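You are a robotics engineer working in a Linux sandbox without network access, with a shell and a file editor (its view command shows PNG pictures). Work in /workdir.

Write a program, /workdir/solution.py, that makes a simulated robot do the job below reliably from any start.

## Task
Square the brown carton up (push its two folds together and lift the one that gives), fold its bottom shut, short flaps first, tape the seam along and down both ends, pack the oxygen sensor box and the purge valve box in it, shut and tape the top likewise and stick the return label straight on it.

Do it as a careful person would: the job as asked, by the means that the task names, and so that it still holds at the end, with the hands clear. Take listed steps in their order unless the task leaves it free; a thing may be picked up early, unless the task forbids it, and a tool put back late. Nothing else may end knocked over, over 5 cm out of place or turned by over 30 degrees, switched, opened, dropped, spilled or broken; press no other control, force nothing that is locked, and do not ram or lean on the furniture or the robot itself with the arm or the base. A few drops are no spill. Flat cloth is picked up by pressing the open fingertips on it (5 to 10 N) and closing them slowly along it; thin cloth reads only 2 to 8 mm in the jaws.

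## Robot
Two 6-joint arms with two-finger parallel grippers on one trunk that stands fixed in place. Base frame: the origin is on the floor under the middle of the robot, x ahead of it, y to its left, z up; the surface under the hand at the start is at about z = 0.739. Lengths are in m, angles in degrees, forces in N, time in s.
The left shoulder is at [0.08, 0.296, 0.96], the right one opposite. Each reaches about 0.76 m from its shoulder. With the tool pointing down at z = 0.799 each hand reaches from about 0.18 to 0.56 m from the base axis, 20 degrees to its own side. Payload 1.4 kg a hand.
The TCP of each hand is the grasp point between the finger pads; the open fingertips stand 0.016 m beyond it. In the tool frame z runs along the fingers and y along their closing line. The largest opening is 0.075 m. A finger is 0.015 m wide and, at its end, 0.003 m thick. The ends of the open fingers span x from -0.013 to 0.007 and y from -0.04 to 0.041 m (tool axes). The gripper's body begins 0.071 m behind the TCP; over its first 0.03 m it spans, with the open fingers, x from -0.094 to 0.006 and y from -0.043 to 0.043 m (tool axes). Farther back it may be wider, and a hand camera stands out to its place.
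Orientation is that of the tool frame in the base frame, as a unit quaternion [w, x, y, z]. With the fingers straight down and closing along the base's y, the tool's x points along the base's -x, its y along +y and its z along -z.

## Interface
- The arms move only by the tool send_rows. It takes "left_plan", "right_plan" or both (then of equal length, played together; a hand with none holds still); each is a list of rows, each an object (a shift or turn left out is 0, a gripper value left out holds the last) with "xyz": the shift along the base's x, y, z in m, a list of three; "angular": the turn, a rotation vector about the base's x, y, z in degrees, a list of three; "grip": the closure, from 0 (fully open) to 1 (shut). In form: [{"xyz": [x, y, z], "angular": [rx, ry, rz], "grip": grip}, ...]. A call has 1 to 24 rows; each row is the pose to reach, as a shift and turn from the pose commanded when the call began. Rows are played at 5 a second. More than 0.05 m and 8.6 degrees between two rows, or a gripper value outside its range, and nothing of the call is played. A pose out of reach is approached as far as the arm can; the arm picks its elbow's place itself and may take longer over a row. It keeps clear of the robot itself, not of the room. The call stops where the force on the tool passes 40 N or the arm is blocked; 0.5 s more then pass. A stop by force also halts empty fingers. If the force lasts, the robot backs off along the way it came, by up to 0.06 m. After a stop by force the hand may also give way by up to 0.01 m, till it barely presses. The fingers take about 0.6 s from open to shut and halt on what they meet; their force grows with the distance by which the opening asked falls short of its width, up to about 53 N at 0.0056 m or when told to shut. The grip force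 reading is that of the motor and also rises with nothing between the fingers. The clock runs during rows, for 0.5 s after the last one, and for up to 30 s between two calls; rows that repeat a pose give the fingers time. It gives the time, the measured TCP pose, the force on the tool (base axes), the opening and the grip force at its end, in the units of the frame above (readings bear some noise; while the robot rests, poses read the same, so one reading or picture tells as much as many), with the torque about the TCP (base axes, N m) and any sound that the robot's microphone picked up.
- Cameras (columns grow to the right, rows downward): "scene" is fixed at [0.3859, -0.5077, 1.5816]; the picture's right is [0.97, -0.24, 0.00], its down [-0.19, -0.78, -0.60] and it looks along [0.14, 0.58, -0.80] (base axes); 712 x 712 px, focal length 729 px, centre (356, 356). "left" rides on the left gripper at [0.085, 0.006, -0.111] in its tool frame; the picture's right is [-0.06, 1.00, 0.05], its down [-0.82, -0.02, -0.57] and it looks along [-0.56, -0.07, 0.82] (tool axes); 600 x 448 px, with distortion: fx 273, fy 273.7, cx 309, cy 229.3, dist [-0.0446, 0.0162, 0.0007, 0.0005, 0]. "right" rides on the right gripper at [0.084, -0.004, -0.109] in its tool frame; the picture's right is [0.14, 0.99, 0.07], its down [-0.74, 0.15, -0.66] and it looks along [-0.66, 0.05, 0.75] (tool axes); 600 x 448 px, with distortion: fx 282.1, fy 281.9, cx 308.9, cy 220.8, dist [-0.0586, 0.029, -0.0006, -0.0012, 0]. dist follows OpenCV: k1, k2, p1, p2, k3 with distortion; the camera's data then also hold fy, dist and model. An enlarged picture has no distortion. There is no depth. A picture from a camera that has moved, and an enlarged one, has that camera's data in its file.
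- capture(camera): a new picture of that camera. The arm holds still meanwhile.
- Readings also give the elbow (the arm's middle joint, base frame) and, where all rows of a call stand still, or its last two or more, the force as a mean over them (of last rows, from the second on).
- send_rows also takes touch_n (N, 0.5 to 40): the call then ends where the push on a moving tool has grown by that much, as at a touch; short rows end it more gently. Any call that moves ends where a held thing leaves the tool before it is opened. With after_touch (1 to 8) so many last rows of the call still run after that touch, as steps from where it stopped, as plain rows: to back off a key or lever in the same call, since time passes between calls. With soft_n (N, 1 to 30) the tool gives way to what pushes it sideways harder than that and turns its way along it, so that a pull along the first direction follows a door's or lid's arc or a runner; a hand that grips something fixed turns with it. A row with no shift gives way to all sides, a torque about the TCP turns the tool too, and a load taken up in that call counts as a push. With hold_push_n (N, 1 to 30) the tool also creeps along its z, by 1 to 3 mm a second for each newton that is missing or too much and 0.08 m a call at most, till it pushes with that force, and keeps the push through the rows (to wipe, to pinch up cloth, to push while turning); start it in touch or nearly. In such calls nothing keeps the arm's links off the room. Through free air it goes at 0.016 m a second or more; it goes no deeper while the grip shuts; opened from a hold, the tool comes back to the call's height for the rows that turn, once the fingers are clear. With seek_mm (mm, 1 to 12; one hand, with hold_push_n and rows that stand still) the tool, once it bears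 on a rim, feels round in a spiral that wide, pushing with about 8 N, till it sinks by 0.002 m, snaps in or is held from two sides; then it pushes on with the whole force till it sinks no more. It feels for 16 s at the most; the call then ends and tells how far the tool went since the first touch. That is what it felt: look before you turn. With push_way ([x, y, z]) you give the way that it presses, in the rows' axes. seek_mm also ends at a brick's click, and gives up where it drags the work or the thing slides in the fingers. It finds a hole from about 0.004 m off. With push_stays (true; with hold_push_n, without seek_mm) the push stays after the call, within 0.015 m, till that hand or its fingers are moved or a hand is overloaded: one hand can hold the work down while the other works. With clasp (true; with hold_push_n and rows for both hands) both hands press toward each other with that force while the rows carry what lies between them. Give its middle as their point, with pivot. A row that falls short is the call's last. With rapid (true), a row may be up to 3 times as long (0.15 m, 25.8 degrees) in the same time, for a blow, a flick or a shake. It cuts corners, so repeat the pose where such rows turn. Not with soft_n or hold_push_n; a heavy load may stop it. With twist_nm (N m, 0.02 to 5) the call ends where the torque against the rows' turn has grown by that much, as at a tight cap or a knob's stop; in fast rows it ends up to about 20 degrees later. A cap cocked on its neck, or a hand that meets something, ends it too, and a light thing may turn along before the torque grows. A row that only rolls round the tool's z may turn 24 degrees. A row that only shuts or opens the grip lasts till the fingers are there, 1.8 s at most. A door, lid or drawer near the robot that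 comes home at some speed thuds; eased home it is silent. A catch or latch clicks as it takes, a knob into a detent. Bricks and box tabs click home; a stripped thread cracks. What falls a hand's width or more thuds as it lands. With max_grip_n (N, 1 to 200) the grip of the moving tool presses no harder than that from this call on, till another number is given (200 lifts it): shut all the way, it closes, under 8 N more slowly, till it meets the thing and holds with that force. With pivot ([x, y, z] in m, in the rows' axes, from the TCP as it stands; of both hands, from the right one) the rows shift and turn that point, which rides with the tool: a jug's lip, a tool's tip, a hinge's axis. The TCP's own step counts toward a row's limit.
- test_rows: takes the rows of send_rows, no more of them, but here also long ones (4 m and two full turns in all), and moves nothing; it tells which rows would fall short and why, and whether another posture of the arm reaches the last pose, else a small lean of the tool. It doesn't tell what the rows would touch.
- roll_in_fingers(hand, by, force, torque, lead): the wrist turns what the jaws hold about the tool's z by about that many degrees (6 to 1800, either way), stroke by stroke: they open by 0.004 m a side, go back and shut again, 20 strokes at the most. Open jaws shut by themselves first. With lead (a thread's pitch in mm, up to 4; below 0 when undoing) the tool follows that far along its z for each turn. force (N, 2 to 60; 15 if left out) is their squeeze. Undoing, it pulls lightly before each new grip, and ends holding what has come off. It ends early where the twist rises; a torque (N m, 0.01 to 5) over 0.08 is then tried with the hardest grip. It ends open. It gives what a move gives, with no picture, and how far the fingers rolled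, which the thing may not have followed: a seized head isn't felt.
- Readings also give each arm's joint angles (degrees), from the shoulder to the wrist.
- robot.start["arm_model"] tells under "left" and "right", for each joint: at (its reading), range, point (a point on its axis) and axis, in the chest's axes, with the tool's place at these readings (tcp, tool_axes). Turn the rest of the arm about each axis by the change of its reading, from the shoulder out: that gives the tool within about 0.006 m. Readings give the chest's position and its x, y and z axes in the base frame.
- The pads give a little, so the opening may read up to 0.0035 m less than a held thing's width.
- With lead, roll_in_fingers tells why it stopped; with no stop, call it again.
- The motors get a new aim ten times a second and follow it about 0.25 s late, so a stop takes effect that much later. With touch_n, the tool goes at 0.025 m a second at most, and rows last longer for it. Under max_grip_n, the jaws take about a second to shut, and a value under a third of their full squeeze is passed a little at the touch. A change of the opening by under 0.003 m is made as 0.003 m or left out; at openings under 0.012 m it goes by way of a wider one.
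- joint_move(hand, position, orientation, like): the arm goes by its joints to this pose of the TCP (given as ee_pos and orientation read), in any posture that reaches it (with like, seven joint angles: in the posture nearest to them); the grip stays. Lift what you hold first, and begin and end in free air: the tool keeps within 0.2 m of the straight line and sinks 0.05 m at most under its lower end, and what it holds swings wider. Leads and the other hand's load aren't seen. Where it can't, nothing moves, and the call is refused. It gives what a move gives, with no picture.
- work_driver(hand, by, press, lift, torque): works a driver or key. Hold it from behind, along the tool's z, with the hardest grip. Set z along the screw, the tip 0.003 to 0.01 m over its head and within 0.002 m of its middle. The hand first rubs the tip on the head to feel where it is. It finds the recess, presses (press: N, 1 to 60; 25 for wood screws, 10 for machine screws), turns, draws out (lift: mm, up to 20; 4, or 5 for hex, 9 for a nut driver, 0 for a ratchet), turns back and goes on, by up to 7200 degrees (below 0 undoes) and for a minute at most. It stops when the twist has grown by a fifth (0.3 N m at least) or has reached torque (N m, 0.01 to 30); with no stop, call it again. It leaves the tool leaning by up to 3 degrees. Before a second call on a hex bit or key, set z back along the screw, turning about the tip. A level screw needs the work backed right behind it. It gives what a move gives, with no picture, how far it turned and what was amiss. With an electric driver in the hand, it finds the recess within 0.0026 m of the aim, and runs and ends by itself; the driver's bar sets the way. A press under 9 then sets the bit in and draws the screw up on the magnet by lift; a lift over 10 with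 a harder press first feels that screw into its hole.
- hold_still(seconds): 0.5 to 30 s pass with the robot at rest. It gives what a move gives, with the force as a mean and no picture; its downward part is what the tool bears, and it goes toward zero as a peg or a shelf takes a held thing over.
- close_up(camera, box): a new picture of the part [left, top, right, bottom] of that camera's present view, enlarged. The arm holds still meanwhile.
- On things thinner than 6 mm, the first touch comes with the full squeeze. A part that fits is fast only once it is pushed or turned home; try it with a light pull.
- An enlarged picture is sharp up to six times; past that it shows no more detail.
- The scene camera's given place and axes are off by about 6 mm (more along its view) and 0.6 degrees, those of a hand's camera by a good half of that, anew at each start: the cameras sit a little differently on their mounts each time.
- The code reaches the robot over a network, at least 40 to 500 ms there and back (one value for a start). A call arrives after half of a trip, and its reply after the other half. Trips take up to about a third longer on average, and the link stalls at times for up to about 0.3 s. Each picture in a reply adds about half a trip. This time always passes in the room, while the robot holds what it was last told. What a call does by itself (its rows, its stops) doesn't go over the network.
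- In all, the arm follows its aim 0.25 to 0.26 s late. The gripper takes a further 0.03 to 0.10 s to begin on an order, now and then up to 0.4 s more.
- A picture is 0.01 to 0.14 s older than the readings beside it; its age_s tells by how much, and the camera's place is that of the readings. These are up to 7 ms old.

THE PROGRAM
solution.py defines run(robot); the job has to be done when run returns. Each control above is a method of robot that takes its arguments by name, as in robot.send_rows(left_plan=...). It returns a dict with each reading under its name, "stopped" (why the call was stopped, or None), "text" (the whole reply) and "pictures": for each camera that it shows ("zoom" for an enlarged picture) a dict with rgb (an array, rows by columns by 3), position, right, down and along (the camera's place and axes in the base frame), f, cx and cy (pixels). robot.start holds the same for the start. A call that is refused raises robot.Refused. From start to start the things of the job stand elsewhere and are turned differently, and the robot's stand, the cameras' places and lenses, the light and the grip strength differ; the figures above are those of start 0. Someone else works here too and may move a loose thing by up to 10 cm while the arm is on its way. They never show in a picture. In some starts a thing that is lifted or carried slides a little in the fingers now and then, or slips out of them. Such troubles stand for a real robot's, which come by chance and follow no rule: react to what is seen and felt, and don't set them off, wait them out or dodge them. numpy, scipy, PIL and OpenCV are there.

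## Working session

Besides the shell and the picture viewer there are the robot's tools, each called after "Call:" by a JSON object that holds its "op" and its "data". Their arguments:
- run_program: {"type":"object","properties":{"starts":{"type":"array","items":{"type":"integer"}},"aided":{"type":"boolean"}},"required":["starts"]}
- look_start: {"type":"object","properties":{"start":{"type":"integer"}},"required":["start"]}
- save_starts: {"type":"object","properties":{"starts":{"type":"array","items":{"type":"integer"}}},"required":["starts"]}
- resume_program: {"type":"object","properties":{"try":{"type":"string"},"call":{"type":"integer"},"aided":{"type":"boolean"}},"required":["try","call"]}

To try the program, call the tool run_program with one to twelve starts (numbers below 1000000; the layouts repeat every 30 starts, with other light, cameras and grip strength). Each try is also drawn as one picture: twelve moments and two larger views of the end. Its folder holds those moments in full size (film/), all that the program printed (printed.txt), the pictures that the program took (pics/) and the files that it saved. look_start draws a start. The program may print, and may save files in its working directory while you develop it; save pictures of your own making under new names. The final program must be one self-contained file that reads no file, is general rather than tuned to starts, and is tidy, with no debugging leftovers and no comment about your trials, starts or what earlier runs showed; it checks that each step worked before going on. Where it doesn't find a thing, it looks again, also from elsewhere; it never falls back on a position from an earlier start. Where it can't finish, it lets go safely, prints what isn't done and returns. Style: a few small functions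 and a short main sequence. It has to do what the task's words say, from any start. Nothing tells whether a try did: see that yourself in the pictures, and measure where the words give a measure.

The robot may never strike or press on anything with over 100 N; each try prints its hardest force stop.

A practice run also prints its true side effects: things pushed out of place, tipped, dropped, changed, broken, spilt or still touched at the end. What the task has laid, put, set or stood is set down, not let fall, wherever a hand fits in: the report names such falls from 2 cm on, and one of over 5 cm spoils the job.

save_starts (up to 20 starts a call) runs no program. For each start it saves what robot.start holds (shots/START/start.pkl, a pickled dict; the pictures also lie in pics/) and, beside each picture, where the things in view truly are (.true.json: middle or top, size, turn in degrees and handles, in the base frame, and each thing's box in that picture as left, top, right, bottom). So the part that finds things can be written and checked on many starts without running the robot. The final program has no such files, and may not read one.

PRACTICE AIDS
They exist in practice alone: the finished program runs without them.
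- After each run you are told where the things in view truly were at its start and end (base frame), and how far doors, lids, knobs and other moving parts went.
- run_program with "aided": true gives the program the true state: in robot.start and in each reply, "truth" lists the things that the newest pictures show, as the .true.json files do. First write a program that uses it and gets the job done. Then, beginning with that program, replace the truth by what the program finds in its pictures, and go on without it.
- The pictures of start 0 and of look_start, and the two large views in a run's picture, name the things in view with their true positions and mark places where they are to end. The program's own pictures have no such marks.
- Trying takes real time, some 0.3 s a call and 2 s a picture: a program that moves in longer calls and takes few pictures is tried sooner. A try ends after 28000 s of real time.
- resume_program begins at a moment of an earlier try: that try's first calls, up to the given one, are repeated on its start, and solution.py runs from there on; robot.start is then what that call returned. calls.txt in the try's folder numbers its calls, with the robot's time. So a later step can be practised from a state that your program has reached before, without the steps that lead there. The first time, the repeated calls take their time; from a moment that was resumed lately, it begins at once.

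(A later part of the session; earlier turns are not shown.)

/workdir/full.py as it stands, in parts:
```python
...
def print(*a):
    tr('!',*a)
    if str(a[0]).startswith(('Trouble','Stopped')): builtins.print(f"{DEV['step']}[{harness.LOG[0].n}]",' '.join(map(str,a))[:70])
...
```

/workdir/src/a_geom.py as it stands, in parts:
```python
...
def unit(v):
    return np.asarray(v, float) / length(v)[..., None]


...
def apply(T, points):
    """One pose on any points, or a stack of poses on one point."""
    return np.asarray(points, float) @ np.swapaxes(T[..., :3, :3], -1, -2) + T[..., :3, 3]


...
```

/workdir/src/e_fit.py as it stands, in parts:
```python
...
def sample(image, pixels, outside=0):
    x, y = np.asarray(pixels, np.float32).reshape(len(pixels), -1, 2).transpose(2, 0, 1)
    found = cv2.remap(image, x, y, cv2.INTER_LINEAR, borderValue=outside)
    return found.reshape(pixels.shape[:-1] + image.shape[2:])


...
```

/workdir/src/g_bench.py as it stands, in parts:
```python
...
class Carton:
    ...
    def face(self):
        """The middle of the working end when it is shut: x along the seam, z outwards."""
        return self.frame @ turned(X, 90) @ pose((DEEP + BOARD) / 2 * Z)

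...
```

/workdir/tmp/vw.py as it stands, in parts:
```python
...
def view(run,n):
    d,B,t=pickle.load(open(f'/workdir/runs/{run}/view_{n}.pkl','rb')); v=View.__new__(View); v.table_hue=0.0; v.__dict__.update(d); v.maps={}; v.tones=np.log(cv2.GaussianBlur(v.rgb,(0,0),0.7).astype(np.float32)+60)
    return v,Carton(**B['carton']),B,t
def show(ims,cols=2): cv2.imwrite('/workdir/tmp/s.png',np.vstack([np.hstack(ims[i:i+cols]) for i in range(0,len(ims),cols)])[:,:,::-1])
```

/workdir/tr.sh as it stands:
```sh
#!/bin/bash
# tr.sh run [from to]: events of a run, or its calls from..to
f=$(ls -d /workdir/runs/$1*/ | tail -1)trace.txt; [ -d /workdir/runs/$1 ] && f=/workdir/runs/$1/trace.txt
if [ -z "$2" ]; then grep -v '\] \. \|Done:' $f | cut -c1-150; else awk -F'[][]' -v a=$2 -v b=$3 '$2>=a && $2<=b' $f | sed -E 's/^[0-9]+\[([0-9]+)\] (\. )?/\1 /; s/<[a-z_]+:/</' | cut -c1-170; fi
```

```bash
cd /workdir && ./tr.sh 147_start78 | grep -E "^1[012]" | grep -v cost | head -20; ./tr.sh 147_start68 | grep -E "^1[012]" | grep -v cost| head -20; ./tr.sh 147_start68 550 565; tail -5 runs/147_start68/printed.txt | cut -c1-400
```

```text
10[574] STEP shutting and taping the top
10[588] seen 0.63 off 1 -2 0, 0 0 0 op 92 fl -26 94 17 96 / 91 fl -28 92 20 96
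10[602] seen 0.59 off 0 -3 0, 0 0 0 op 92 fl 16 94 17 96 / 90 fl 12 92 20 96
10[625] found gun 0.83 gun off -2 0 1, 1 tilt 0
10[668] seen 0.76 off 0 0 0, 0 0 0 op 92 fl 90 94 90 96 / 91 fl 90 90 90 90
11[678] STEP sticking the label on
11[680] found label 0.84 label off 1 -2 -3, 0 tilt 0
11[725] found label 0.89 label off 2 1 -1, -0 tilt 1
12[725] STEP putting the tape gun back
12[727] found gun 0.83 gun off 5 -1 -2, -1 tilt 0
12[737] found gun 0.87 gun off 1 -2 -2, 0 tilt 0
10[440] STEP shutting and taping the top
10[454] seen 0.69 off -2 0 0, 0 0 -1 op 91 fl -26 94 17 94 / 90 fl -26 92 20 92
10[472] seen 0.65 off -1 0 0, 0 0 0 op 91 fl 16 94 17 94 / 91 fl 16 92 16 92
10[492] ! Trouble: the hand does not hold both long flaps down
10[496] ! clamp r 0mm 9deg
10[498] ! clamp r 0mm 9deg
10[513] seen 0.73 off -1 0 0, 0 0 0 op 91 fl 52 94 54 94 / 91 fl 52 90 52 90
10[532] found gun 0.85 gun off -9 3 1, 0 tilt 0
10[576] seen 0.87 off -2 1 0, 0 0 0 op 91 fl 90 94 90 95 / 91 fl 90 90 90 90
11[586] STEP sticking the label on
11[588] found label 0.85 label off 0 -1 -3, 0 tilt 0
11[632] found label 0.89 label off -1 -1 -1, -0 tilt 0
12[632] STEP putting the tape gun back
12[635] found gun 0.75 gun off -8 3 1, -0 tilt 0
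12[647] found gun 0.87 gun off -3 1 -1, -0 tilt 0
550 hold_beside_seam:171<206 off 13 -19 0, 0 0 0 op 91 fl 90 94 90 95 | 0 0 2 F 0 1 2 ; -2 -3 -2 F 2 -1 2 gun off -2 -2 -5, 80 tilt 88 
551 hold_beside_seam:172<206 off 13 -19 0, 0 0 0 op 91 fl 90 94 90 95 | -8 8 -9 F -1 3 23 ; -2 -3 -3 F 2 1 2 gun off -2 -2 -5, 80 tilt 88 
552 roll:184<208 off 13 -19 0, 0 0 0 op 91 fl 90 94 90 95 | -8 7 -9 F -1 2 22 ; -2 -3 -3 F 3 0 4 gun off -2 -3 -5, 80 tilt 89 rip
553 roll:184<208 off 13 -19 0, 0 0 0 op 91 fl 90 94 90 95 | -9 7 -9 F -2 2 22 ; 1 -1 -2 F -1 -2 4 gun off -1 -2 -5, 78 tilt 89 rip
554 roll:184<208 off 13 -19 0, 0 0 0 op 91 fl 90 94 90 95 | -9 7 -9 F -1 2 22 ; -17 -13 -28 F -1 -1 -2 gun off -1 -4 -6, 72 tilt 84 rip, snap
555 roll:184<209 off 13 -19 0, 0 0 0 op 91 fl 90 94 90 95 | -9 7 -9 F -2 3 23 ; -3 -3 -10 F 0 1 -6 gun off -3 -3 -6, 74 tilt 88 
556 roll:184<210 off 13 -19 0, 0 0 0 op 91 fl 90 94 90 95 | -9 7 -9 F -2 1 22 ; -1 2 2 F 0 -2 -3 gun off 0 1 -8, 36 tilt 90 
557 roll:184<211 off 14 -21 0, 0 0 0 op 91 fl 90 94 90 95 | -9 7 -10 F -2 3 24 ; 8 -48 20 F 0 1 -4 gun off 0 2 -6, 26 tilt 88 rip
558 roll:184<212 off 14 -21 0, 0 0 0 op 91 fl 90 94 90 95 | -9 7 -10 F 0 2 21 ; 13 -77 55 F 0 1 6 gun off 1 4 -7, 17 tilt 87 
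559 roll:184<213 off 14 -21 0, 0 0 0 op 91 fl 90 94 90 95 | -9 7 -10 F -1 2 21 ; 33 -57 51 F 0 -2 8 gun off -1 6 -7, 46 tilt 91 snap, rip
560 roll:184<214 off 14 -21 0, 0 0 0 op 91 fl 90 94 90 95 | -9 7 -10 F -1 2 22 ; 1 -1 4 F 0 -6 -3 gun off -1 1 -8, 49 tilt 89 
561 withdraw:153<215 off 14 -22 0, 0 0 0 op 91 fl 90 94 90 95 | -5 6 -8 F -1 2 2 ; 1 -1 4 F 0 -3 -3 gun off -1 1 -8, 49 tilt 89 snap
562 withdraw:154<215 off 14 -22 0, 0 0 0 op 91 fl 90 94 90 95 | 3 3 2 F 0 0 -2 ; 1 -1 4 F 1 -3 -3 gun off -1 1 -8, 49 tilt 89 
563 go:144<155 off 14 -22 0, 0 0 0 op 91 fl 90 94 90 95 | 1 0 -2 F 1 -2 -2 ; 1 -1 4 F 0 -3 -4 gun off -1 1 -8, 49 tilt 89 
564 roll:184<216 off 14 -22 0, 0 0 0 op 91 fl 90 94 90 95 | 1 0 -2 F 2 -2 -2 ; 1 1 3 F 1 3 -5 gun off -1 0 -8, 50 tilt 89 
565 go:144<78 off 14 -22 0, 0 0 0 op 91 fl 90 94 90 95 | 1 0 -2 F 1 -1 -2 ; -42 453 15 F -5 -1 -5 gun off 1 4 -3, 24 tilt 53 
10[492] Trouble: the hand does not hold both long flaps down
calls 650 1708 s real
```

```bash
cd /workdir && ./tr.sh 147_start68 536 549; ./tr.sh 147_start78 645 656; ls runs/147_start68/view_5[789]*.pkl runs/147_start78/view_6[67]*.pkl; cat tmp/vw.py
```

```text
536 go:144<189 off -1 0 0, 0 0 0 op 91 fl 90 94 90 94 | -4 -1 -4 F 0 -1 22 ; 19 -80 34 F 3 -2 -7 gun off -1 -1 4, -31 tilt 66 
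537 go:144<189 off -1 0 0, 0 0 0 op 91 fl 90 94 90 94 | -4 -1 -4 F -1 0 21 ; 2 0 3 F 4 -2 -6 gun off -5 -3 1, -80 tilt 91 
539 roll:184<191 off -1 0 0, 0 0 0 op 91 fl 90 94 90 94 | -4 -1 -4 F -1 -1 21 ; -1 0 1 F 2 -1 -6 gun off -4 -5 -3, -80 tilt 89 
540 roll:184<192 off -1 0 0, 0 0 0 op 91 fl 90 94 90 94 | -4 -1 -4 F 1 0 22 ; 4 -1 4 F 3 -2 -5 gun off -4 -5 -3, -80 tilt 90 
541 roll:184<192 off -1 0 0, 0 0 0 op 91 fl 90 94 90 94 | -4 -1 -4 F 0 0 21 ; 3 -1 4 F 3 -5 -5 gun off -4 -5 -3, -80 tilt 90 rip
542 roll:184<193 off -1 0 0, 0 0 0 op 91 fl 90 94 90 94 | -4 -1 -4 F 1 -2 20 ; -9 18 16 F 1 -2 -4 gun off -3 -3 -2, -77 tilt 91 rip
543 roll:184<199 off 13 -19 0, 0 0 0 op 91 fl 90 94 90 94 | -4 -1 -4 F 0 0 21 ; -8 16 15 F -2 1 -3 gun off -3 -5 -3, -78 tilt 91 
544 roll:184<200 off 13 -19 0, 0 0 0 op 91 fl 90 94 90 94 | -4 -1 -4 F 0 0 22 ; -2 3 2 F 3 -1 -3 gun off -2 -3 -4, 86 tilt 89 
545 roll:184<201 off 13 -19 0, 0 0 0 op 91 fl 90 94 90 95 | -4 -1 -4 F 0 -1 20 ; -9 2 -5 F 0 0 5 gun off -3 -2 -4, 85 tilt 88 rip
546 roll:184<201 off 13 -19 0, 0 0 0 op 91 fl 90 94 90 95 | -4 -1 -4 F 0 0 21 ; -1 -4 -3 F 3 0 2 gun off -2 -2 -4, 80 tilt 88 rip, rip
546 cost hold_beside_seam [ -0.09   0.07  13.04 -58.35 -28.3 ] 1.25
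547 hold_beside_seam:168<206 off 13 -19 0, 0 0 0 op 91 fl 90 94 90 95 | -2 2 0 F -2 2 -1 ; -1 -3 -2 F 1 0 2 gun off -2 -2 -4, 80 tilt 88 
548 hold_beside_seam:169<206 off 13 -19 0, 0 0 0 op 91 fl 90 94 90 95 | 0 -3 3 F 1 -3 -1 ; -1 -3 -2 F 2 -1 4 gun off -2 -2 -4, 80 tilt 88 
549 go:144<170 off 13 -19 0, 0 0 0 op 91 fl 90 94 90 95 | 0 1 -1 F 0 -1 -1 ; -2 -3 -2 F 2 -1 3 gun off -2 -2 -5, 80 tilt 88 
645 roll:184<208 off 7 -17 0, 0 0 0 op 92 fl 90 94 90 96 | -5 1 -3 F 0 -1 22 ; 0 -5 -5 F 1 -1 4 gun off -4 2 -4, 80 tilt 88 rip
646 roll:184<208 off 7 -17 0, 0 0 0 op 92 fl 90 94 90 96 | -5 1 -3 F 0 0 23 ; -1 -4 -5 F -1 -4 2 gun off -3 3 -5, 77 tilt 88 rip
647 roll:184<208 off 7 -17 0, 0 0 0 op 92 fl 90 94 90 96 | -5 1 -3 F -1 0 22 ; -18 -10 -26 F -1 1 -2 gun off -4 0 -3, 72 tilt 83 rip
648 roll:184<209 off 7 -17 0, 0 0 0 op 92 fl 90 94 90 96 | -5 1 -3 F 0 0 23 ; -5 -1 -13 F -1 -2 -5 gun off -5 2 -5, 74 tilt 86 snap
649 roll:184<210 off 7 -17 0, 0 0 0 op 92 fl 90 94 90 96 | -5 1 -3 F 0 -1 23 ; 0 0 1 F -1 -3 -2 gun off -2 7 -5, 35 tilt 89 
650 roll:184<211 off 8 -17 0, 0 0 0 op 92 fl 90 94 90 96 | -5 0 -3 F 0 1 24 ; 12 -50 17 F 0 1 -4 gun off 0 7 -3, 27 tilt 87 rip
651 roll:184<212 off 8 -17 0, 0 0 0 op 92 fl 90 94 90 96 | -5 0 -3 F 1 -1 22 ; 16 -78 52 F 0 1 5 gun off 3 9 -4, 18 tilt 86 snap
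652 roll:184<213 off 8 -17 0, 0 0 0 op 92 fl 90 94 90 96 | -5 0 -3 F -1 1 23 ; 33 -49 49 F -1 0 6 gun off -1 10 -5, 48 tilt 91 rip
653 roll:184<214 off 8 -17 0, 0 0 0 op 92 fl 90 94 90 96 | -5 0 -3 F -1 0 23 ; 3 2 7 F 0 -3 -4 gun off -4 7 -4, 50 tilt 89 
654 withdraw:153<215 off 8 -17 0, 0 0 0 op 92 fl 90 94 90 96 | -3 1 0 F 0 -1 0 ; 3 2 7 F 0 -2 -3 gun off -3 7 -5, 50 tilt 89 
655 withdraw:154<215 off 8 -17 0, 0 0 0 op 92 fl 90 94 90 96 | -1 2 2 F -4 -1 -2 ; 3 2 7 F -1 -2 -4 gun off -3 7 -5, 50 tilt 89 
656 go:144<155 off 8 -17 0, 0 0 0 op 92 fl 90 94 90 96 | 1 2 -1 F -1 -1 -3 ; 3 2 7 F 0 -3 -3 gun off -3 7 -5, 50 tilt 89 
runs/147_start68/view_575.pkl
runs/147_start68/view_576.pkl
runs/147_start68/view_579.pkl
runs/147_start68/view_582.pkl
runs/147_start68/view_584.pkl
runs/147_start68/view_586.pkl
runs/147_start68/view_588.pkl
runs/147_start78/view_660.pkl
runs/147_start78/view_667.pkl
runs/147_start78/view_668.pkl
runs/147_start78/view_670.pkl
runs/147_start78/view_673.pkl
runs/147_start78/view_675.pkl
runs/147_start78/view_678.pkl
import sys,pickle,json,glob; sys.path.insert(0,'/workdir')
import harness,dev; harness.load(globals())
def view(run,n):
    d,B,t=pickle.load(open(f'/workdir/runs/{run}/view_{n}.pkl','rb')); v=View.__new__(View); v.table_hue=0.0; v.__dict__.update(d); v.maps={}; v.tones=np.log(cv2.GaussianBlur(v.rgb,(0,0),0.7).astype(np.float32)+60)
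    return v,Carton(**B['carton']),B,t
def show(ims,cols=2): cv2.imwrite('/workdir/tmp/s.png',np.vstack([np.hstack(ims[i:i+cols]) for i in range(0,len(ims),cols)])[:,:,::-1])
```

```bash
cd /workdir && python3 - <<'E'
exec(open('tmp/vw.py').read())
show([view('147_start68',n)[0].rgb for n in (579,582,584)]+[view('147_start78',n)[0].rgb for n in (670,673,675)],3)
E
```

```text
(no output)
```

View /workdir/tmp/s.png

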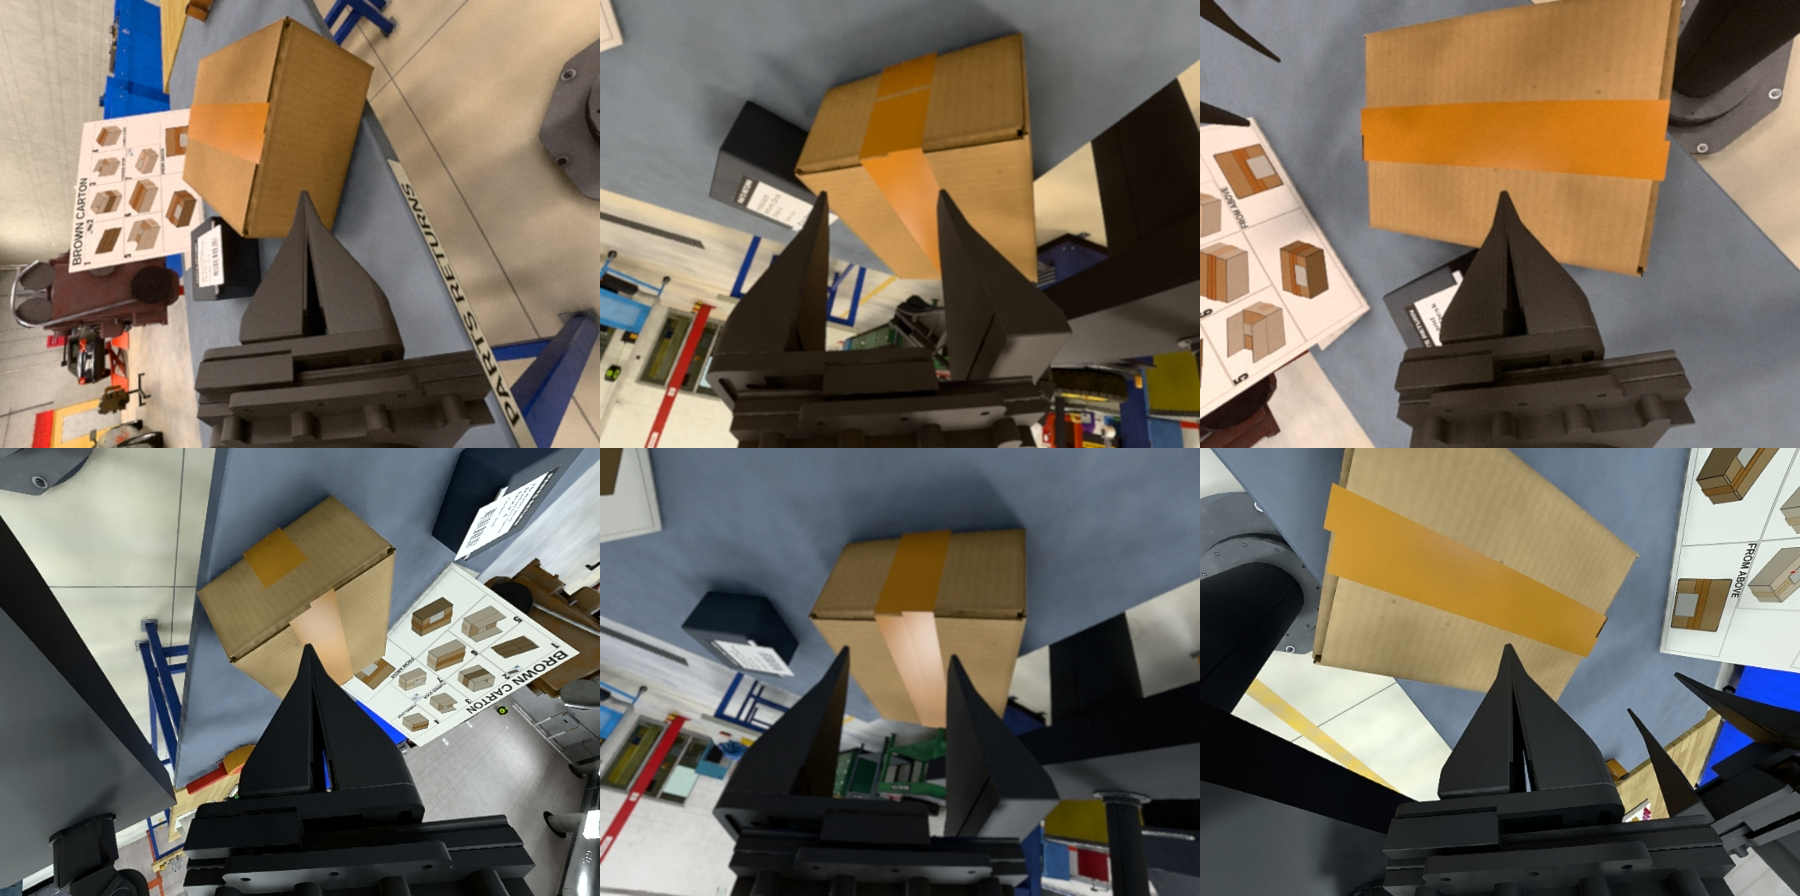

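```bash
cd /workdir && grep -E "^5\[.*roll:18" runs/147_start68/trace.txt | sed -E 's/op [0-9]+ fl[ 0-9]+//' | cut -c1-150; echo; for r in runs/147_* runs/138_* runs/137_*; do grep -E "roll:18[0-9]<" $r/trace.txt | awk -v r=$r '{l[NR]=$0} END{for(i=2;i<=NR;i++) if (l[i] ~ /, -[78][0-9] tilt/ && l[i+1] ~ /, -[78][0-9] tilt/ && l[i+2] ~ /, 8[0-9] tilt/) {s=l[i]; sub(/.*; /,"",s); t=l[i-1]; sub(/.*; /,"",t);  sub(/gun.*tilt [0-9]+/,"",t); split(l[i],b," "); split(l[i-2],c," "); print substr(r,6),b[1],c[5],c[6],"->",b[5],b[6],"|",t,"|",s}}'; done
```

```text
5[222] . roll:184<tape_seam:191 off -6 -3 -1, 0 0 1 | -2 -1 -5 F 0 -1 21 ; 1 1 3 F 1 -2 -4 gun off -4 -4 -4, -80 tilt 90 
5[223] . roll:184<tape_seam:192 off -6 -3 -1, 0 0 1 | -2 -1 -5 F 0 -2 21 ; 3 0 6 F 4 -2 -4 gun off -4 -4 -3, -81 tilt 90 
5[224] . roll:184<tape_seam:192 off -6 -3 -1, 0 0 1 | -2 0 -5 F 0 -1 20 ; 3 0 5 F 5 -6 -3 gun off -4 -5 -3, -81 tilt 90 rip
5[225] . roll:184<tape_seam:193 off -6 -3 -1, 0 0 1 | -2 0 -5 F 0 0 21 ; -21 23 14 F 1 -1 -6 gun off -3 -5 -4, -75 tilt 89 rip
5[226] . roll:184<tape_seam:199 off 17 -33 -1, 0 0 1 | -2 -1 -5 F 0 -1 22 ; -13 17 14 F -4 1 -4 gun off -4 -7 -5, -78 tilt 90 
5[227] . roll:184<tape_seam:200 off 17 -33 -1, 0 0 1 | -2 -1 -5 F 0 -2 22 ; -2 2 4 F 3 0 -2 gun off -4 -3 -5, 85 tilt 89 
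5[228] . roll:184<tape_seam:201 off 17 -33 -1, 0 0 1 | -2 -1 -6 F 0 -2 20 ; -10 1 -7 F 2 -1 6 gun off -3 -3 -5, 85 tilt 88 snap, rip
5[229] . roll:184<tape_seam:201 off 17 -33 -1, 0 0 1 | -2 -1 -6 F 0 -1 22 ; 1 -9 -4 F 3 -2 3 gun off -4 -2 -5, 80 tilt 88 rip
5[235] . roll:184<tape_seam:208 off 17 -33 -1, 0 0 1 | -61 56 -102 F 0 -1 2 ; -2 -4 -4 F 2 -1 3 gun off -2 -3 -6, 80 tilt 89 rip
5[236] . roll:184<tape_seam:208 off 17 -33 -1, 0 0 1 | -61 56 -102 F 0 -1 1 ; -1 -1 -3 F 1 -1 2 gun off -1 -3 -6, 78 tilt 88 rip
5[237] . roll:184<tape_seam:208 off 15 -33 -1, 0 0 1 | -61 56 -102 F 0 0 1 ; -17 -19 -34 F 2 0 0 gun off -1 -4 -7, 70 tilt 82 rip, snap
5[238] . roll:184<tape_seam:209 off 15 -33 -1, 0 0 1 | -61 56 -102 F 0 -1 1 ; -3 1 -10 F 1 0 -5 gun off -3 -2 -7, 75 tilt 88 
5[239] . roll:184<tape_seam:210 off 15 -33 -1, 0 0 1 | -58 60 -102 F 0 2 1 ; 1 0 21 F 2 -8 0 gun off 0 0 -9, 47 tilt 97 
5[240] . roll:184<tape_seam:211 off 15 -33 -1, 0 0 1 | -60 60 -104 F 0 1 0 ; 6 -64 19 F 0 0 -3 gun off 0 1 -7, 27 tilt 89 rip
5[241] . roll:184<tape_seam:212 off 15 -33 -1, 0 0 1 | -60 60 -104 F 1 1 0 ; 16 -73 54 F -1 0 4 gun off 1 4 -8, 19 tilt 88 
5[242] . roll:184<tape_seam:213 off 16 -32 -1, 0 0 1 | -60 60 -104 F 0 1 1 ; 33 -48 52 F 0 1 6 gun off -1 4 -7, 48 tilt 94 
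5[243] . roll:184<tape_seam:214 off 18 -30 -1, 0 0 2 | -60 60 -104 F 0 1 0 ; 2 2 3 F -1 0 -3 gun off -2 0 -9, 50 tilt 91 snap
5[247] . roll:184<tape_seam:216 off 18 -30 -1, 0 0 2 | 1 0 0 F 1 0 -2 ; -1 0 1 F 0 -1 -6 gun off -3 -1 -9, 50 tilt 91 

147_start62 5[237] 0 -1 -> 0 -1 | 3 -2 3 F 8 -7 -3  rip | 2 -2 0 F 3 -6 -7 gun off 1 -4 -6, -80 tilt 89 rip
147_start62 10[543] 0 -1 -> 0 -1 | 2 -4 0 F 6 -8 -7  rip | 1 -1 -2 F 4 -6 -6 gun off 1 -2 -5, -81 tilt 89 rip
147_start67 5[243] 0 0 -> 0 0 | 2 -2 2 F 9 -7 -3  rip | 1 -3 -2 F 3 -6 -7 gun off 1 -2 -7, -80 tilt 89 rip
147_start67 10[500] -1 1 -> -1 1 | 2 -1 2 F 7 -6 -3  rip | 1 0 1 F 5 -6 -6 gun off 1 -2 -5, -81 tilt 89 rip
147_start68 5[225] -6 -3 -> -6 -3 | 3 0 5 F 5 -6 -3  rip | -21 23 14 F 1 -1 -6 gun off -3 -5 -4, -75 tilt 89 rip
147_start68 10[542] -1 0 -> -1 0 | 3 -1 4 F 3 -5 -5  rip | -9 18 16 F 1 -2 -4 gun off -3 -3 -2, -77 tilt 91 rip
147_start72 5[223] 0 -2 -> 0 -2 | 2 -1 3 F 5 -7 -4  rip | 0 1 -2 F 4 -4 -7 gun off -1 2 -5, -80 tilt 88 rip
147_start72 10[486] 0 0 -> 0 0 | 2 0 3 F 5 -6 -4  rip | 0 4 4 F 3 -5 -5 gun off -2 1 -5, -81 tilt 89 rip
147_start75 5[228] -2 -4 -> -2 -4 | 5 -2 2 F 7 -6 -4  rip | 1 -1 -2 F 5 -5 -7 gun off 2 2 -1, -80 tilt 88 rip
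147_start75 10[500] 0 0 -> 0 0 | 5 -1 2 F 5 -6 -4   | 2 0 -1 F 4 -5 -6 gun off 1 1 -2, -80 tilt 89 rip
147_start76 5[225] 3 1 -> 3 1 | 3 -1 4 F 6 -7 -3  rip | 1 -1 -1 F 4 -6 -6 gun off -1 0 -8, -80 tilt 88 rip
147_start76 10[517] -1 0 -> -1 0 | 1 -1 3 F 5 -7 -3   | 1 -1 0 F 6 -7 -8 gun off 0 -2 -8, -81 tilt 88 rip
147_start78 5[215] 0 -3 -> 0 -3 | 3 -1 3 F 6 -7 -3  rip | -42 39 16 F 3 -1 -3 gun off -3 -2 -5, -72 tilt 88 rip
147_start78 5[290] 3 -1 -> 3 -1 | 3 -2 4 F 9 -8 -3   | 0 3 7 F 3 -5 -3 gun off -4 0 -6, -79 tilt 89 rip, rip
147_start78 5[381] 4 -1 -> 4 -1 | 3 -2 1 F 5 -7 -4  rip | 2 0 2 F 4 -6 -5 gun off -3 0 -5, -80 tilt 89 rip
147_start78 10[635] -2 -4 -> -2 -4 | 3 -3 3 F 4 -7 -4   | -3 14 15 F 2 -4 -3 gun off -3 -2 -5, -78 tilt 90 rip
147_start79 5[219] -1 -3 -> -2 -3 | 4 -1 3 F 6 -7 -3  rip | 0 0 -1 F 5 -4 -6 gun off -2 2 -5, -80 tilt 88 rip
147_start79 5[309] 3 1 -> 3 1 | 3 -1 3 F 6 -7 -3  rip | 1 0 0 F 2 -6 -7 gun off -1 3 -5, -80 tilt 88 rip
147_start79 10[580] -3 -2 -> -3 -2 | 4 -2 4 F 7 -6 -6  rip | 1 0 1 F 4 -4 -7 gun off 0 1 -7, -81 tilt 84 rip
138_start61 5[347] -2 -3 -> -2 -3 | 4 -1 2 F 5 -7 -4  rip | 1 0 -1 F 1 -5 -6 gun off 1 2 -5, -80 tilt 89 rip
138_start61 10[595] -1 1 -> -1 1 | 3 0 2 F 5 -6 -4  rip | 1 2 0 F 3 -4 -8 gun off 1 1 -4, -80 tilt 90 rip
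138_start63 5[294] -1 -2 -> -1 -2 | 2 -1 4 F 9 -7 -3   | -1 1 -2 F 5 -4 -6 gun off 4 3 -2, -80 tilt 87 rip
138_start64 5[233] 0 -1 -> 0 -1 | 2 -2 3 F 4 -6 -4  rip | 0 -1 -1 F 5 -6 -6 gun off 1 -1 -6, -80 tilt 90 rip
138_start64 10[578] 0 0 -> 0 0 | 1 -2 4 F 4 -6 -4  rip | 1 0 2 F 4 -6 -6 gun off 1 -2 -5, -81 tilt 90 rip
138_start65 5[227] 1 -2 -> 1 -2 | 3 -2 2 F 6 -8 -4  rip | 2 -1 -1 F 4 -7 -5 gun off 0 0 -6, -80 tilt 89 rip
138_start65 10[475] 0 1 -> 0 1 | 3 -1 2 F 4 -6 -5  rip | 2 1 -1 F 6 -4 -6 gun off -1 0 -5, -81 tilt 89 rip
138_start69 5[253] 0 -1 -> 0 -1 | 2 2 4 F 4 -4 -4  rip | 0 2 0 F 5 -4 -6 gun off 1 0 -7, -80 tilt 89 rip
138_start69 10[502] -2 0 -> -2 0 | -1 2 2 F 5 -5 -5  rip | -1 2 2 F 5 -7 -8 gun off 1 -2 -6, -80 tilt 89 rip
138_start70 5[234] 1 -1 -> 1 -1 | 4 0 3 F 5 -6 -5  rip | 3 1 2 F 5 -4 -6 gun off 2 1 -6, -81 tilt 89 rip
138_start70 10[482] 1 0 -> 1 0 | 4 0 2 F 5 -6 -3  rip | 2 0 -1 F 4 -5 -9 gun off 2 0 -6, -81 tilt 88 rip
138_start71 5[238] 1 -2 -> 1 -2 | 4 -1 5 F 7 -6 -3  rip | 1 0 -1 F 4 -4 -7 gun off 1 2 -4, -80 tilt 89 rip
138_start71 10[490] 0 -1 -> 0 -1 | 3 -1 4 F 6 -6 -5  rip | 1 -2 2 F 7 -7 -7 gun off 0 0 -6, -81 tilt 89 rip
138_start73 5[211] 0 -3 -> 0 -3 | 4 -2 3 F 8 -7 -3  rip | 3 -1 -1 F 4 -6 -6 gun off 0 1 -6, -80 tilt 88 rip
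138_start73 10[466] 0 -1 -> 0 -1 | 3 0 1 F 6 -6 -5  rip | 0 1 -1 F 4 -5 -6 gun off -1 2 -4, -80 tilt 89 rip
137_start30 5[219] 1 -2 -> 1 -2 | 4 -2 4 F 5 -6 -4  rip | 1 0 0 F 8 -7 -6 gun off 1 -1 -5, -81 tilt 89 rip
137_start30 10[481] 0 -1 -> 0 -1 | 3 -1 3 F 5 -7 -4  rip | 2 1 3 F 4 -5 -5 gun off -1 -1 -6, -81 tilt 89 rip
137_start32 5[238] -1 1 -> -1 1 | 3 -1 3 F 7 -6 -3  rip | 0 -1 0 F 3 -6 -7 gun off 0 -4 -6, -80 tilt 90 rip
137_start32 10[488] 0 -1 -> 0 -1 | 3 -2 2 F 3 -6 -3  rip | 3 0 4 F 3 -6 -4 gun off 0 -3 -5, -81 tilt 90 rip
137_start37 5[244] -2 0 -> -2 0 | 3 -1 1 F 8 -6 -3  rip | 0 0 0 F 1 -4 -8 gun off 0 -2 -7, -80 tilt 89 rip
137_start37 10[497] -1 1 -> -1 1 | 3 0 1 F 6 -6 -6  rip | 2 0 -2 F 4 -5 -7 gun off 0 -3 -7, -80 tilt 89 rip
137_start38 5[224] 1 -1 -> 1 -1 | 3 -1 4 F 8 -8 -3  rip | 2 0 -1 F 4 -7 -8 gun off 0 -2 -6, -80 tilt 89 rip
137_start38 10[489] 0 0 -> 0 0 | 1 0 5 F 6 -7 -4  rip | 1 1 3 F 4 -7 -5 gun off 1 -2 -6, -80 tilt 89 rip
137_start41 5[242] 1 -2 -> 1 -2 | 4 -1 2 F 6 -7 -4  rip | 3 0 0 F 8 -6 -5 gun off 0 2 -4, -80 tilt 89 rip
137_start41 10[573] -1 -1 -> -1 -1 | 3 -1 3 F 6 -7 -5  rip | 1 8 10 F 4 -4 -4 gun off -2 1 -4, -80 tilt 90 rip
137_start44 5[235] 1 0 -> 1 0 | 2 1 2 F 7 -7 -3  rip | -1 -1 0 F 5 -6 -6 gun off 4 2 -9, -80 tilt 87 rip
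137_start44 10[490] 0 0 -> 0 0 | 0 1 3 F 6 -7 -3  rip | -1 1 0 F 7 -6 -7 gun off 5 1 -9, -80 tilt 86 rip
137_start47 5[243] -2 0 -> -2 0 | 4 -1 1 F 5 -6 -2  rip | 0 -1 -4 F 4 -5 -8 gun off -1 -2 -9, -80 tilt 86 rip
137_start47 10[495] 0 1 -> 0 1 | 3 -2 -1 F 5 -6 -4  rip | 2 -1 -1 F 5 -4 -6 gun off -1 -4 -7, -81 tilt 87 rip
137_start60 5[230] 0 0 -> 0 0 | 3 0 4 F 6 -5 -4  rip | 2 0 0 F 2 -6 -7 gun off 1 -1 -6, -81 tilt 89 rip
137_start60 10[484] 0 1 -> 0 1 | 1 0 3 F 4 -6 -4  rip | 0 0 1 F 4 -6 -6 gun off 0 -1 -6, -80 tilt 89 rip
```

```bash
cd /workdir && cat src/g_bench.py src/m_main.py
```

```text
# ------------------------------------------------- what is known of the work

NAMES = dict(green="purge valve box", blue="oxygen sensor box", gun="tape gun", label="return label")
SIDES = ((-0.4, 0, 1), (0.4, 0.3, 1), (-1, -0.3, 0.8))


class Carton:
    def __init__(self, frame, opening=2.0, flaps=np.zeros(8)):
        self.frame, self.opening, self.flaps = frame, opening, np.array(flaps, float)

    def blocks(self):
        return carton_blocks(self.frame, self.opening, self.flaps)

    def moved(self, frame):
        return Carton(frame, self.opening, self.flaps)

    def reversed(self):
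        """The same carton with its other end as the one to work on."""
        return Carton(self.frame @ turned(X, 180), 180 - self.opening, self.flaps[[6, 5, 4, 7, 2, 1, 0, 3]])

    def tipped(self, angle, about=np.zeros(3)):
        return self.moved(self.frame @ pose(about, rot(X, angle)) @ pose(-about)).at_height(self.lowest())

    def tumbled(self):
        """The carton on each of the three other sides that it may roll onto."""
        return [self.tipped(angle) for angle in (90, 180, 270)]

    def front(self):
        return self.frame @ inv(tube_middle(self.opening))

    def opened(self, opening):
        """The lying carton with its walls raised to that angle."""
        return Carton(self.front() @ tube_middle(opening), opening, self.flaps)

    def face(self):
        """The middle of the working end when it is shut: x along the seam, z outwards."""
        return self.frame @ turned(X, 90) @ pose((DEEP + BOARD) / 2 * Z)

    def folded(self, sides, angle):
        carton = self.moved(self.frame)
        carton.flaps[:4][list(sides)] = angle
        return carton

    def stands(self):
        """Whether the working end is on top."""
        return self.frame[2, 1] < -0.9

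    def is_shut(self):
        return min(self.flaps[[FRONT, BACK]]) > 78

    def wall(self, side):
        return self.blocks()[3 * side][0]

    def hinge(self, side, angle):
        return self.frame @ flap_frame(wall_frames(self.opening), -1, side, angle)

    def on_flap(self, side, angle, radius, off=0.0):
        """A point over the outside of a flap at the working end."""
        return apply(self.hinge(side, angle), (0, -radius, -BOARD / 2 - off))

    def balance(self):
        """Its centre of mass, in its own frame."""
        blocks = carton_blocks(np.eye(4), self.opening, self.flaps)
        return np.average([T[:3, 3] for T, _ in blocks], axis=0, weights=[half.prod() for _, half in blocks])

    def bulk(self, frame=np.eye(4)):
        """One block around all of it when it has that frame."""
        points = dots(carton_blocks(np.eye(4), self.opening, self.flaps))
        return frame @ pose((points.min(0) + points.max(0)) / 2), np.ptp(points, axis=0) / 2

    def lowest(self):
        return min(T[2, 3] - abs(T[2, :3]) @ half for T, half in self.blocks())

    def at_height(self, z):
        return self.moved(shifted(self.frame, (z - self.lowest()) * Z))


def match_carton(views, guess):
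    """Fits the carton from a guess on: the share that fits and the carton."""
    def shaped(x):
        walls = Carton(nudged(guess.frame, x), guess.opening + x[4], guess.flaps).at_height(guess.lowest() + x[2])
        return Carton(walls.frame, walls.opening, guess.flaps + x[5:])

    flat, shut = guess.opening < 10, np.repeat(np.all(guess.flaps.reshape(2, 4) == 90, 1), 4)
    spread = np.r_[0.03, 0.03, 0.002, 10, 0.1 if flat or shut.any() else 10, np.where(shut | flat, 0.1, 3)]
    x, share = fit_shape(views, lambda x: shaped(x).blocks(), np.zeros(13), spread, "brown", (24, 16, 10, 6, 4, 3))
    x[2], x[5:] = 0, np.where(abs(x[5:]) < 6, 0, x[5:])
    return share, shaped(x)


def read_flaps(views, carton):
    """Tries the flaps of the working end at all angles and keeps those at which their edges show best."""
    def support(side, angle):
        blocks = carton.folded([side], angle).blocks()
        edges = [find_edges(view, blocks, "brown", 3) for view in views]
        hits = np.sum(1 / (1 + (edge_misses(views, edges, blocks) / 2) ** 2))
        return hits - 0.35 * sum(len(edge[0]) for edge in edges) - min(8, abs(angle - carton.flaps[side]))

    for side in (FRONT, BACK, LEFT, RIGHT):
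        if side == LEFT and carton.is_shut():
            break
        angles = [carton.flaps[side], *range(0 if side % 2 else -32, 125, 4)]
        carton = carton.folded([side], max(angles, key=lambda angle: support(side, angle)))
    return carton


def find_carton(views, guess):
    """Fits the carton where it is guessed to be, or else round about, and reads its flaps."""
    matches = [match_carton(views, guess)]
    if matches[0][0] < 0.65:
        roughs = locate(views, "brown", [guess.bulk()], guess.frame, 0.25, (-60, 0, 60))
        matches += [match_carton(views, guess.moved(rough)) for rough in roughs]
    carton = match_carton(views, best_of(matches)[1])[1]
    return match_carton(views, read_flaps(views, carton) if carton.stands() else carton)


class Bench:
    """The table with the things on it, and the arms' ways between them."""

    def __init__(self, arms, front, edges):
        self.arms, self.level, self.edges = arms, front[2, 3], edges
        self.carton, self.things, self.homes, self.loads = Carton(front @ tube_middle(2)), {}, {}, {}

    def blocks(self, carton=None, without=()):
        table = (pose((0.75, -0.2, self.level - 0.05)), vec(0.55, 1, 0.05))
        gone = [*without, *(name for name, _ in self.loads.values())]
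        things = [block for name, block in self.things.items() if name not in gone]
        return [table] + things + (carton or self.carton).blocks()

    def inside(self, points):
        """How far points are from the table's nearest edge."""
        return np.min([apply(inv(edge), points)[..., 0] for edge in self.edges], 0)

    def balls(self, hand, *poses):
        """The arm with what it holds, where it is or at all of these poses."""
        arm = self.arms[hand]
        middles, radii = arm_balls(hand, solve_joints(hand, np.array(poses or [arm.goal]))[0], arm.width, arm.held)
        return middles.reshape(-1, 3), np.tile(radii, len(middles))

    def go(self, hand, T, closure=None):
        arm = self.arms[hand]
        if not close_to(within_reach(hand, T), T, 0.02, 22):
            raise Failed(f"the {hand} hand does not reach that far")
        width = arm.width if closure is None else max(arm.width, 0.075 * (1 - closure))
        way = plan_way(hand, arm.goal, T, self.blocks() + arm.trunk(), self.balls(OTHER[hand]), width, arm.held)
        self.arms.move(0.22, 40, None if closure is None else {hand: closure}, **{hand: way})
        self.arms.settle(hand)
        if length(arm.lag()) > 0.03:
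            raise Failed(f"something is in the way of the {hand} hand")

    def withdraw(self, *hands):
        """Lifts hands off what they press on and takes them out of the way."""
        for hand in hands:
            if self.arms[hand].push.any():
                self.arms.move(**{hand: self.arms[hand].goal})
                self.arms.move(**{hand: shifted(self.arms[hand].goal, 0.04 * Z)})
            self.go(hand, tool_pose(hand, vec(20 * SIDE[hand], -10, 100, 70, 0, 0)))

    def turn_to(self, hand, point, side, distance):
        """Aims the hand's camera at a point, from that side of it as far as the arm can."""
        mount, (middles, radii) = self.arms[hand].mount, self.balls(OTHER[hand])
        blocks, other = [(T, half + 0.02) for T, half in self.blocks() + TRUNK], (middles, radii + 0.03)

        def cost(q):
            T = tool_pose(hand, q)
            sight = point - (T @ mount)[:, :3, 3]
            askew = 1 - np.sum((T @ mount)[:, :3, :3] @ unit((0, -0.3, 1)) * unit(sight), 1)
            return risk(hand, T, blocks, other, 0.0, self.arms[hand].held, 0) + 30 * (length(sight) - distance) ** 2 \
                + 8 * askew + (1 + unit(sight) @ unit(side))

        low, high = (5 * SIDE[hand] - 75, -40, 30, -60, -75, -105), (5 * SIDE[hand] + 75, 70, 150, 80, 75, 105)
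        self.go(hand, tool_pose(hand, search(cost, low, high)))

    def look(self, hand, point, side, distance=0.36):
        self.turn_to(hand, point, side, distance)
        return View(self.arms, hand)

    def find(self, name, hand, views, radius=0.2):
        """Finds a thing in the views, around where it was; else the hand looks for it from other sides."""
        frame, half = self.things[name]
        sectors = range(0, 360, 60) if name == "gun" else (-60, 0, 60)
        fallen = [(shifted(frame, (self.level + size[2] - frame[2, 3]) * Z), size) for size in (half, half[[0, 2, 1]])]
        for side in [None] * bool(views) + list(SIDES):
            views = [self.look(hand, frame[:3, 3], side)] if side else views
            matches = [match_thing(views, name, frame, half)]
            flipped = [(frame @ turned(X, 180), half)] if side and name == "gun" else []
            for near, size in [(frame, half)] + flipped + fallen * (name in BOXES):
                if best_of(matches)[0] < 0.6:
                    roughs = locate(views, *looks_of(name, near, size), near, radius, sectors)[:3]
                    matches += [match_thing(views, name, rough, size) for rough in roughs]
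            if best_of(matches)[0] > 0.52:
                self.things[name] = best_of(matches)[1:]
                return
        raise Failed(f"the {NAMES[name]} is not to be seen")

    def see_carton(self, *others):
        """Looks how the carton lies: as it is thought to, or in one of the other ways. A surprise gets more looks."""
        views, likeliest = [], self.carton
        for side in SIDES:
            for hand in HANDS:
                self.turn_to(hand, likeliest.frame[:3, 3], vec(*side) + 0.5 * SIDE[hand] * Y, 0.4)
            views += [View(self.arms, hand) for hand in HANDS]
            share, likeliest = find_carton(views, self.carton)
            if others and share < 0.65:
                rival = best_of([find_carton(views, other) for other in others])
                share, likeliest = rival if rival[0] > share + 0.06 else (share, likeliest)
            same_flaps = abs(likeliest.flaps - self.carton.flaps).max() < 15
            expected = same_flaps and close_to(likeliest.frame, self.carton.frame, 0.06, 25)
            if share > 0.5 and (expected or side == SIDES[-1]):
                self.carton = likeliest
                return
        raise Failed("the carton is not to be seen")

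    def reach_for(self, name, hand, plan, height, closure):
        """Brings the hand down on a thing, and follows if that has been moved meanwhile; gives the grasp."""
        for _ in range(4):
            grasp = plan()
            above = shifted(self.things[name][0] @ grasp, height * Z)
            self.go(hand, above, closure)
            self.find(name, hand, [View(self.arms, hand)])
            pick = self.things[name][0] @ grasp
            if close_to(above, shifted(pick, height * Z), 0.012, 6):
                if not close_to(self.arms[hand].goal, above, 0.005, 2):
                    self.go(hand, above)
                self.arms.move(0.08, **{hand: [shifted(pick, 0.8 * height * Z), pick]})
                return grasp
        raise Failed(f"the {NAMES[name]} is out of reach")

    def take(self, name, hand, grasp, width, force):
        self.loads[hand] = name, grasp
        if abs(self.arms.grip(hand, 1, max_grip_n=force) - width) > 0.3 * width:
            self.release(hand, self.things[name][0], 0.075)
            raise Failed(f"the hand did not get hold of the {NAMES[name]}")

    def release(self, hand, place, width):
        name = self.loads.pop(hand)[0]
        self.things[name] = place, self.things[name][1]
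        self.arms[hand].carry()
        self.arms.move(**{hand: self.arms[hand].goal})
        self.arms.grip(hand, 1 - width / 0.075, max_grip_n=200)


# ------------------------------------------------------------------- the job

STEPS = (("setting the boxes aside", clear_boxes),
         ("laying the tape gun ready", park_gun),
         ("squaring the carton up", square_up),
         ("standing it on its end", lambda bench: stand_on_end(bench, bench.spots.bottom_up)),
         ("folding the bottom's short flaps", fold_short_flaps),
         ("shutting and taping the bottom", shut_and_tape),
         ("turning the carton over", turn_over),
         ("packing the purge valve box", lambda bench: pack(bench, "green")),
         ("packing the oxygen sensor box", lambda bench: pack(bench, "blue")),
         ("folding the top's short flaps", fold_short_flaps),
         ("shutting and taping the top", shut_and_tape),
         ("sticking the label on", stick_label),
         ("putting the tape gun back", return_gun))


def put_back(bench, hand):
    name, grasp = bench.loads[hand]
    place = bench.things[name][0]
    bench.go(hand, shifted(place @ grasp, 0.05 * Z))
    bench.arms.move(0.06, **{hand: place @ grasp})
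    bench.release(hand, place, 0.07)
    bench.arms.move(**{hand: shifted(place @ grasp, 0.07 * Z)})


def let_go(bench):
    """Frees both hands: what they still hold goes back to where it was, and what they have lost is looked for.
    The sticky label stays in the hand."""
    arms, lost = bench.arms, {}
    loads = {hand: load for hand, load in bench.loads.items() if load[0] != "label"}
    with suppress(Stopped):
        arms.move(**{hand: arm.at() for hand, arm in arms.items()})
    for hand, arm in arms.items():
        if hand in loads and arms.grip(hand, 1) < 0.01:
            lost[hand], grasp = loads.pop(hand)
            before = bench.things[lost[hand]][0]
            bench.release(hand, shifted(before, (arm.goal @ inv(grasp) - before)[:3, 3] * (1, 1, 0)), 0.03)
        elif hand not in bench.loads:
            arm.carry()
            arms.grip(hand, 0.6)
        with suppress(Stopped):
            arms.move(**{hand: [shifted(arm.goal @ pose(-0.04 * Z), height * Z) for height in (0.01, 0.08)]})
    for hand in loads:
        put_back(bench, hand)
    bench.withdraw(*HANDS)
    for hand, name in lost.items():
        bench.find(name, hand, [], 0.45)


def attempt(bench, step):
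    """Does a step; where that goes wrong, frees the hands, looks at the carton and begins it again."""
    for tries in range(5):
        try:
            if tries:
                let_go(bench)
                bench.see_carton(*bench.carton.tumbled())
            return step(bench)
        except Failed as trouble:
            print("Trouble:", trouble)
    with suppress(Failed):
        let_go(bench)
    raise Failed("a step went wrong five times")


def run(robot):
    steps = list(STEPS)
    try:
        bench = survey(Arms(robot))
        while steps:
            attempt(bench, steps[0][1])
            print("Done:", steps.pop(0)[0])
        bench.withdraw(*HANDS)
    except (Failed, robot.Refused) as trouble:
        print(f"Stopped: {trouble}. Not done:", ", ".join(name for name, _ in steps))
```

```bash
cd /workdir && grep -n "LONG, \|DEEP =" src/*.py | head -3; cat > tmp/tp.py <<'E'
exec(open('/workdir/tmp/vw.py').read())
import re,os
def spots_of(face):
    downs=(-0.015,-0.025,-0.035)
    spots = np.array([(x, 0, 0) for x in np.linspace(-0.11, 0.11, 12)]+[(end*(LONG/2+BOARD),0,z) for end in (-1,1) for z in downs])
    normals=np.array([Z]*12+[-X]*3+[X]*3)
    return spots,normals,apply(face, spots[:, None] + vec(0, (-0.008, 0, 0.008, -0.05, -0.04, 0.04, 0.05), 0))
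for run in sys.argv[1:]:
    run=os.path.basename(run)
    L=open(f'/workdir/runs/{run}/trace.txt').read().split('\n')
    ns=sorted(int(f.split('_')[-1][:-4]) for f in glob.glob(f'/workdir/runs/{run}/view_*.pkl'))
    for i,l in enumerate(L):
        m=re.match(r'(5|10)\[(\d+)\] seen .*fl (9\d|8\d) \d+ (9\d|8\d) \d+ /',l)
        if m and any('put_gun' in x for x in L[max(0,i-14):i]):
            n=int(m[2]); nxt=[int(re.match(r'\d+\[(\d+)',x)[1]) for x in L[i+1:] if 'STEP' in x or 'Trouble' in x or 'Done' in x][:1]
            out=[]
            for k in [k for k in ns if n<k<=(nxt or [n])[0]]:
                v,c,B,t=view(run,k); face=c.face(); spots,normals,points=spots_of(face)
                pixels=v.pixels(points); tones=np.log(sample(cv2.GaussianBlur(v.rgb,(0,0),1.5),pixels)+6.0)
                red,green,blue=(np.median(tones[:,:3],1)-np.median(tones[:,3:],1)).T
                facing=np.sum(unit(apply(inv(face),v.frame[:3,3])-spots)*normals,1)
                ok=(red-green>0.06)|(blue>0.15); hid=sample(v.hidden,pixels[:,1],1)!=0
                out.append(''.join('h' if h else ' ' if f<0 else '#' if o else '.' for o,h,f in zip(ok,hid,facing))+' %.2f'%max(facing[13],facing[16]))
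            print(run,m[1],n,'|'.join(out))
E
python3 tmp/tp.py runs/147_* runs/138_* runs/137_*
```

```text
src/c2_shapes.py:5:BOARD, LONG, SHORT, DEEP, FLAP, SLOT = 0.0035, 0.24, 0.17, 0.101, 0.0865, 0.007
src/c2_shapes.py:37:    for side, span in enumerate((LONG, SHORT, LONG, SHORT)):
147_start62 5 271 ###############    0.85|############   ### 0.46
147_start62 10 577 ###############    0.84|############   ### 0.61
147_start67 5 277 ###############    0.83|hhhhhhhhhh##   ### 0.60
147_start67 10 534 ###############    0.83|hhhhhhhh####hhh### 0.72
147_start68 5 260 #hhhhhhhhhhh#..hhh 0.73|hhhhhhh####.hhh### 0.64|##########.####    0.00|##########hh   hhh 0.17
147_start68 10 576 ############...    0.84|hhhhhhh#####hhh### 0.61|############       -0.14|##########hh   hhh -0.04
147_start72 5 257 ###############    0.84|hh##########hhh### 0.48
147_start72 10 520 ###############    0.75|############hhh### 0.63
147_start75 5 262 ###############    0.83|h###########hhh### 0.52
147_start75 10 534 ###############    0.84|############hhh### 0.63
147_start76 5 259 ###############    0.83|hhhhh#######hhh### 0.49
147_start76 10 562 ###############    0.82|hhhhhhhhh###hhh### 0.49
147_start78 5 324 ####.########..    0.79|############  h### 0.47|#############..    0.00|###########h   hhh 0.13
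147_start78 5 415 ###############    0.84|hhhh########hhh### 0.52
147_start78 10 668 ########hhhh...hhh 0.77|############hhh### 0.65|############       -0.07|############     h -0.06
147_start79 5 253 ##############.    0.72|hhh#########hhh### 0.56|##############.    0.08|############     h -0.14
147_start79 5 343 #.#.###########    0.72|hh##########hhh### 0.49|###############    0.05|###########h  hhhh 0.02
147_start79 10 613 ###############    0.82|############   ### 0.67
138_start61 5 381 ###############    0.82|hhh#########hh ### 0.52
138_start61 10 629 ###############    0.81|############   ### 0.65
138_start63 5 328 ###############    0.83|hhhhhhh#####hhh### 0.54
138_start64 5 267 ###############    0.74|hhhhh#######hhh### 0.58
138_start64 10 615 ###############    0.79|############ hh### 0.61
138_start65 5 261 ###############    0.82|############   ### 0.65
138_start65 10 508 #####hhhhhhh###hhh 0.75|hhhhhhhh####   ### 0.64|###############    0.05|##########hh   hhh -0.12
138_start69 5 287 ###############    0.84|hhh#########hhh### 0.45
138_start69 10 535 ###############    0.84|############   ### 0.64
138_start70 5 268 ###############    0.84|hhhhh#######hhh### 0.57
138_start70 10 520 ###############    0.84|############hhh### 0.63
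138_start71 5 272 ###############    0.84|hhhhhhhhh###hhh### 0.57
138_start71 10 525 ###############    0.79|############   ### 0.66
138_start73 5 245 ###############    0.87|############   ### 0.54
138_start73 10 499 ###############    0.82|hhh#########hhh### 0.64
137_start30 5 252 ###############    0.85|hhhhh#######hhh### 0.48
137_start30 10 514 ###############    0.75|############   ### 0.70
137_start32 5 272 ###############    0.81|############   ### 0.64
137_start32 10 523 ###############    0.76|############   ### 0.65
137_start37 5 277 ###############    0.82|############   ### 0.56
137_start37 10 535 ###############    0.83|############   ### 0.75
137_start38 5 257 ####.##########    0.80|hhhhhhhh####hhh### 0.52|###############    0.13|############       -0.20
137_start38 10 522 ##hhhhhhhhhh###hhh 0.82|hhhhhhh#####hhh### 0.65|###############    0.02|###########h   hhh -0.13
137_start41 5 275 ###############    0.87|hh##########hhh### 0.37
137_start41 10 606 ###############    0.83|############   ### 0.51
137_start44 5 269 #.#############    0.85|hhhhhhhh####hhh### 0.58|###############    0.24|############       -0.22
137_start44 10 524 ###############    0.86|hhhhhh######hhh### 0.67
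137_start47 5 276 ###############    0.81|############   ### 0.48
137_start47 10 529 ###############    0.79|############   ### 0.60
137_start60 5 264 ###############    0.85|############ hh### 0.47
137_start60 10 517 ###############    0.79|############   ### 0.60
```

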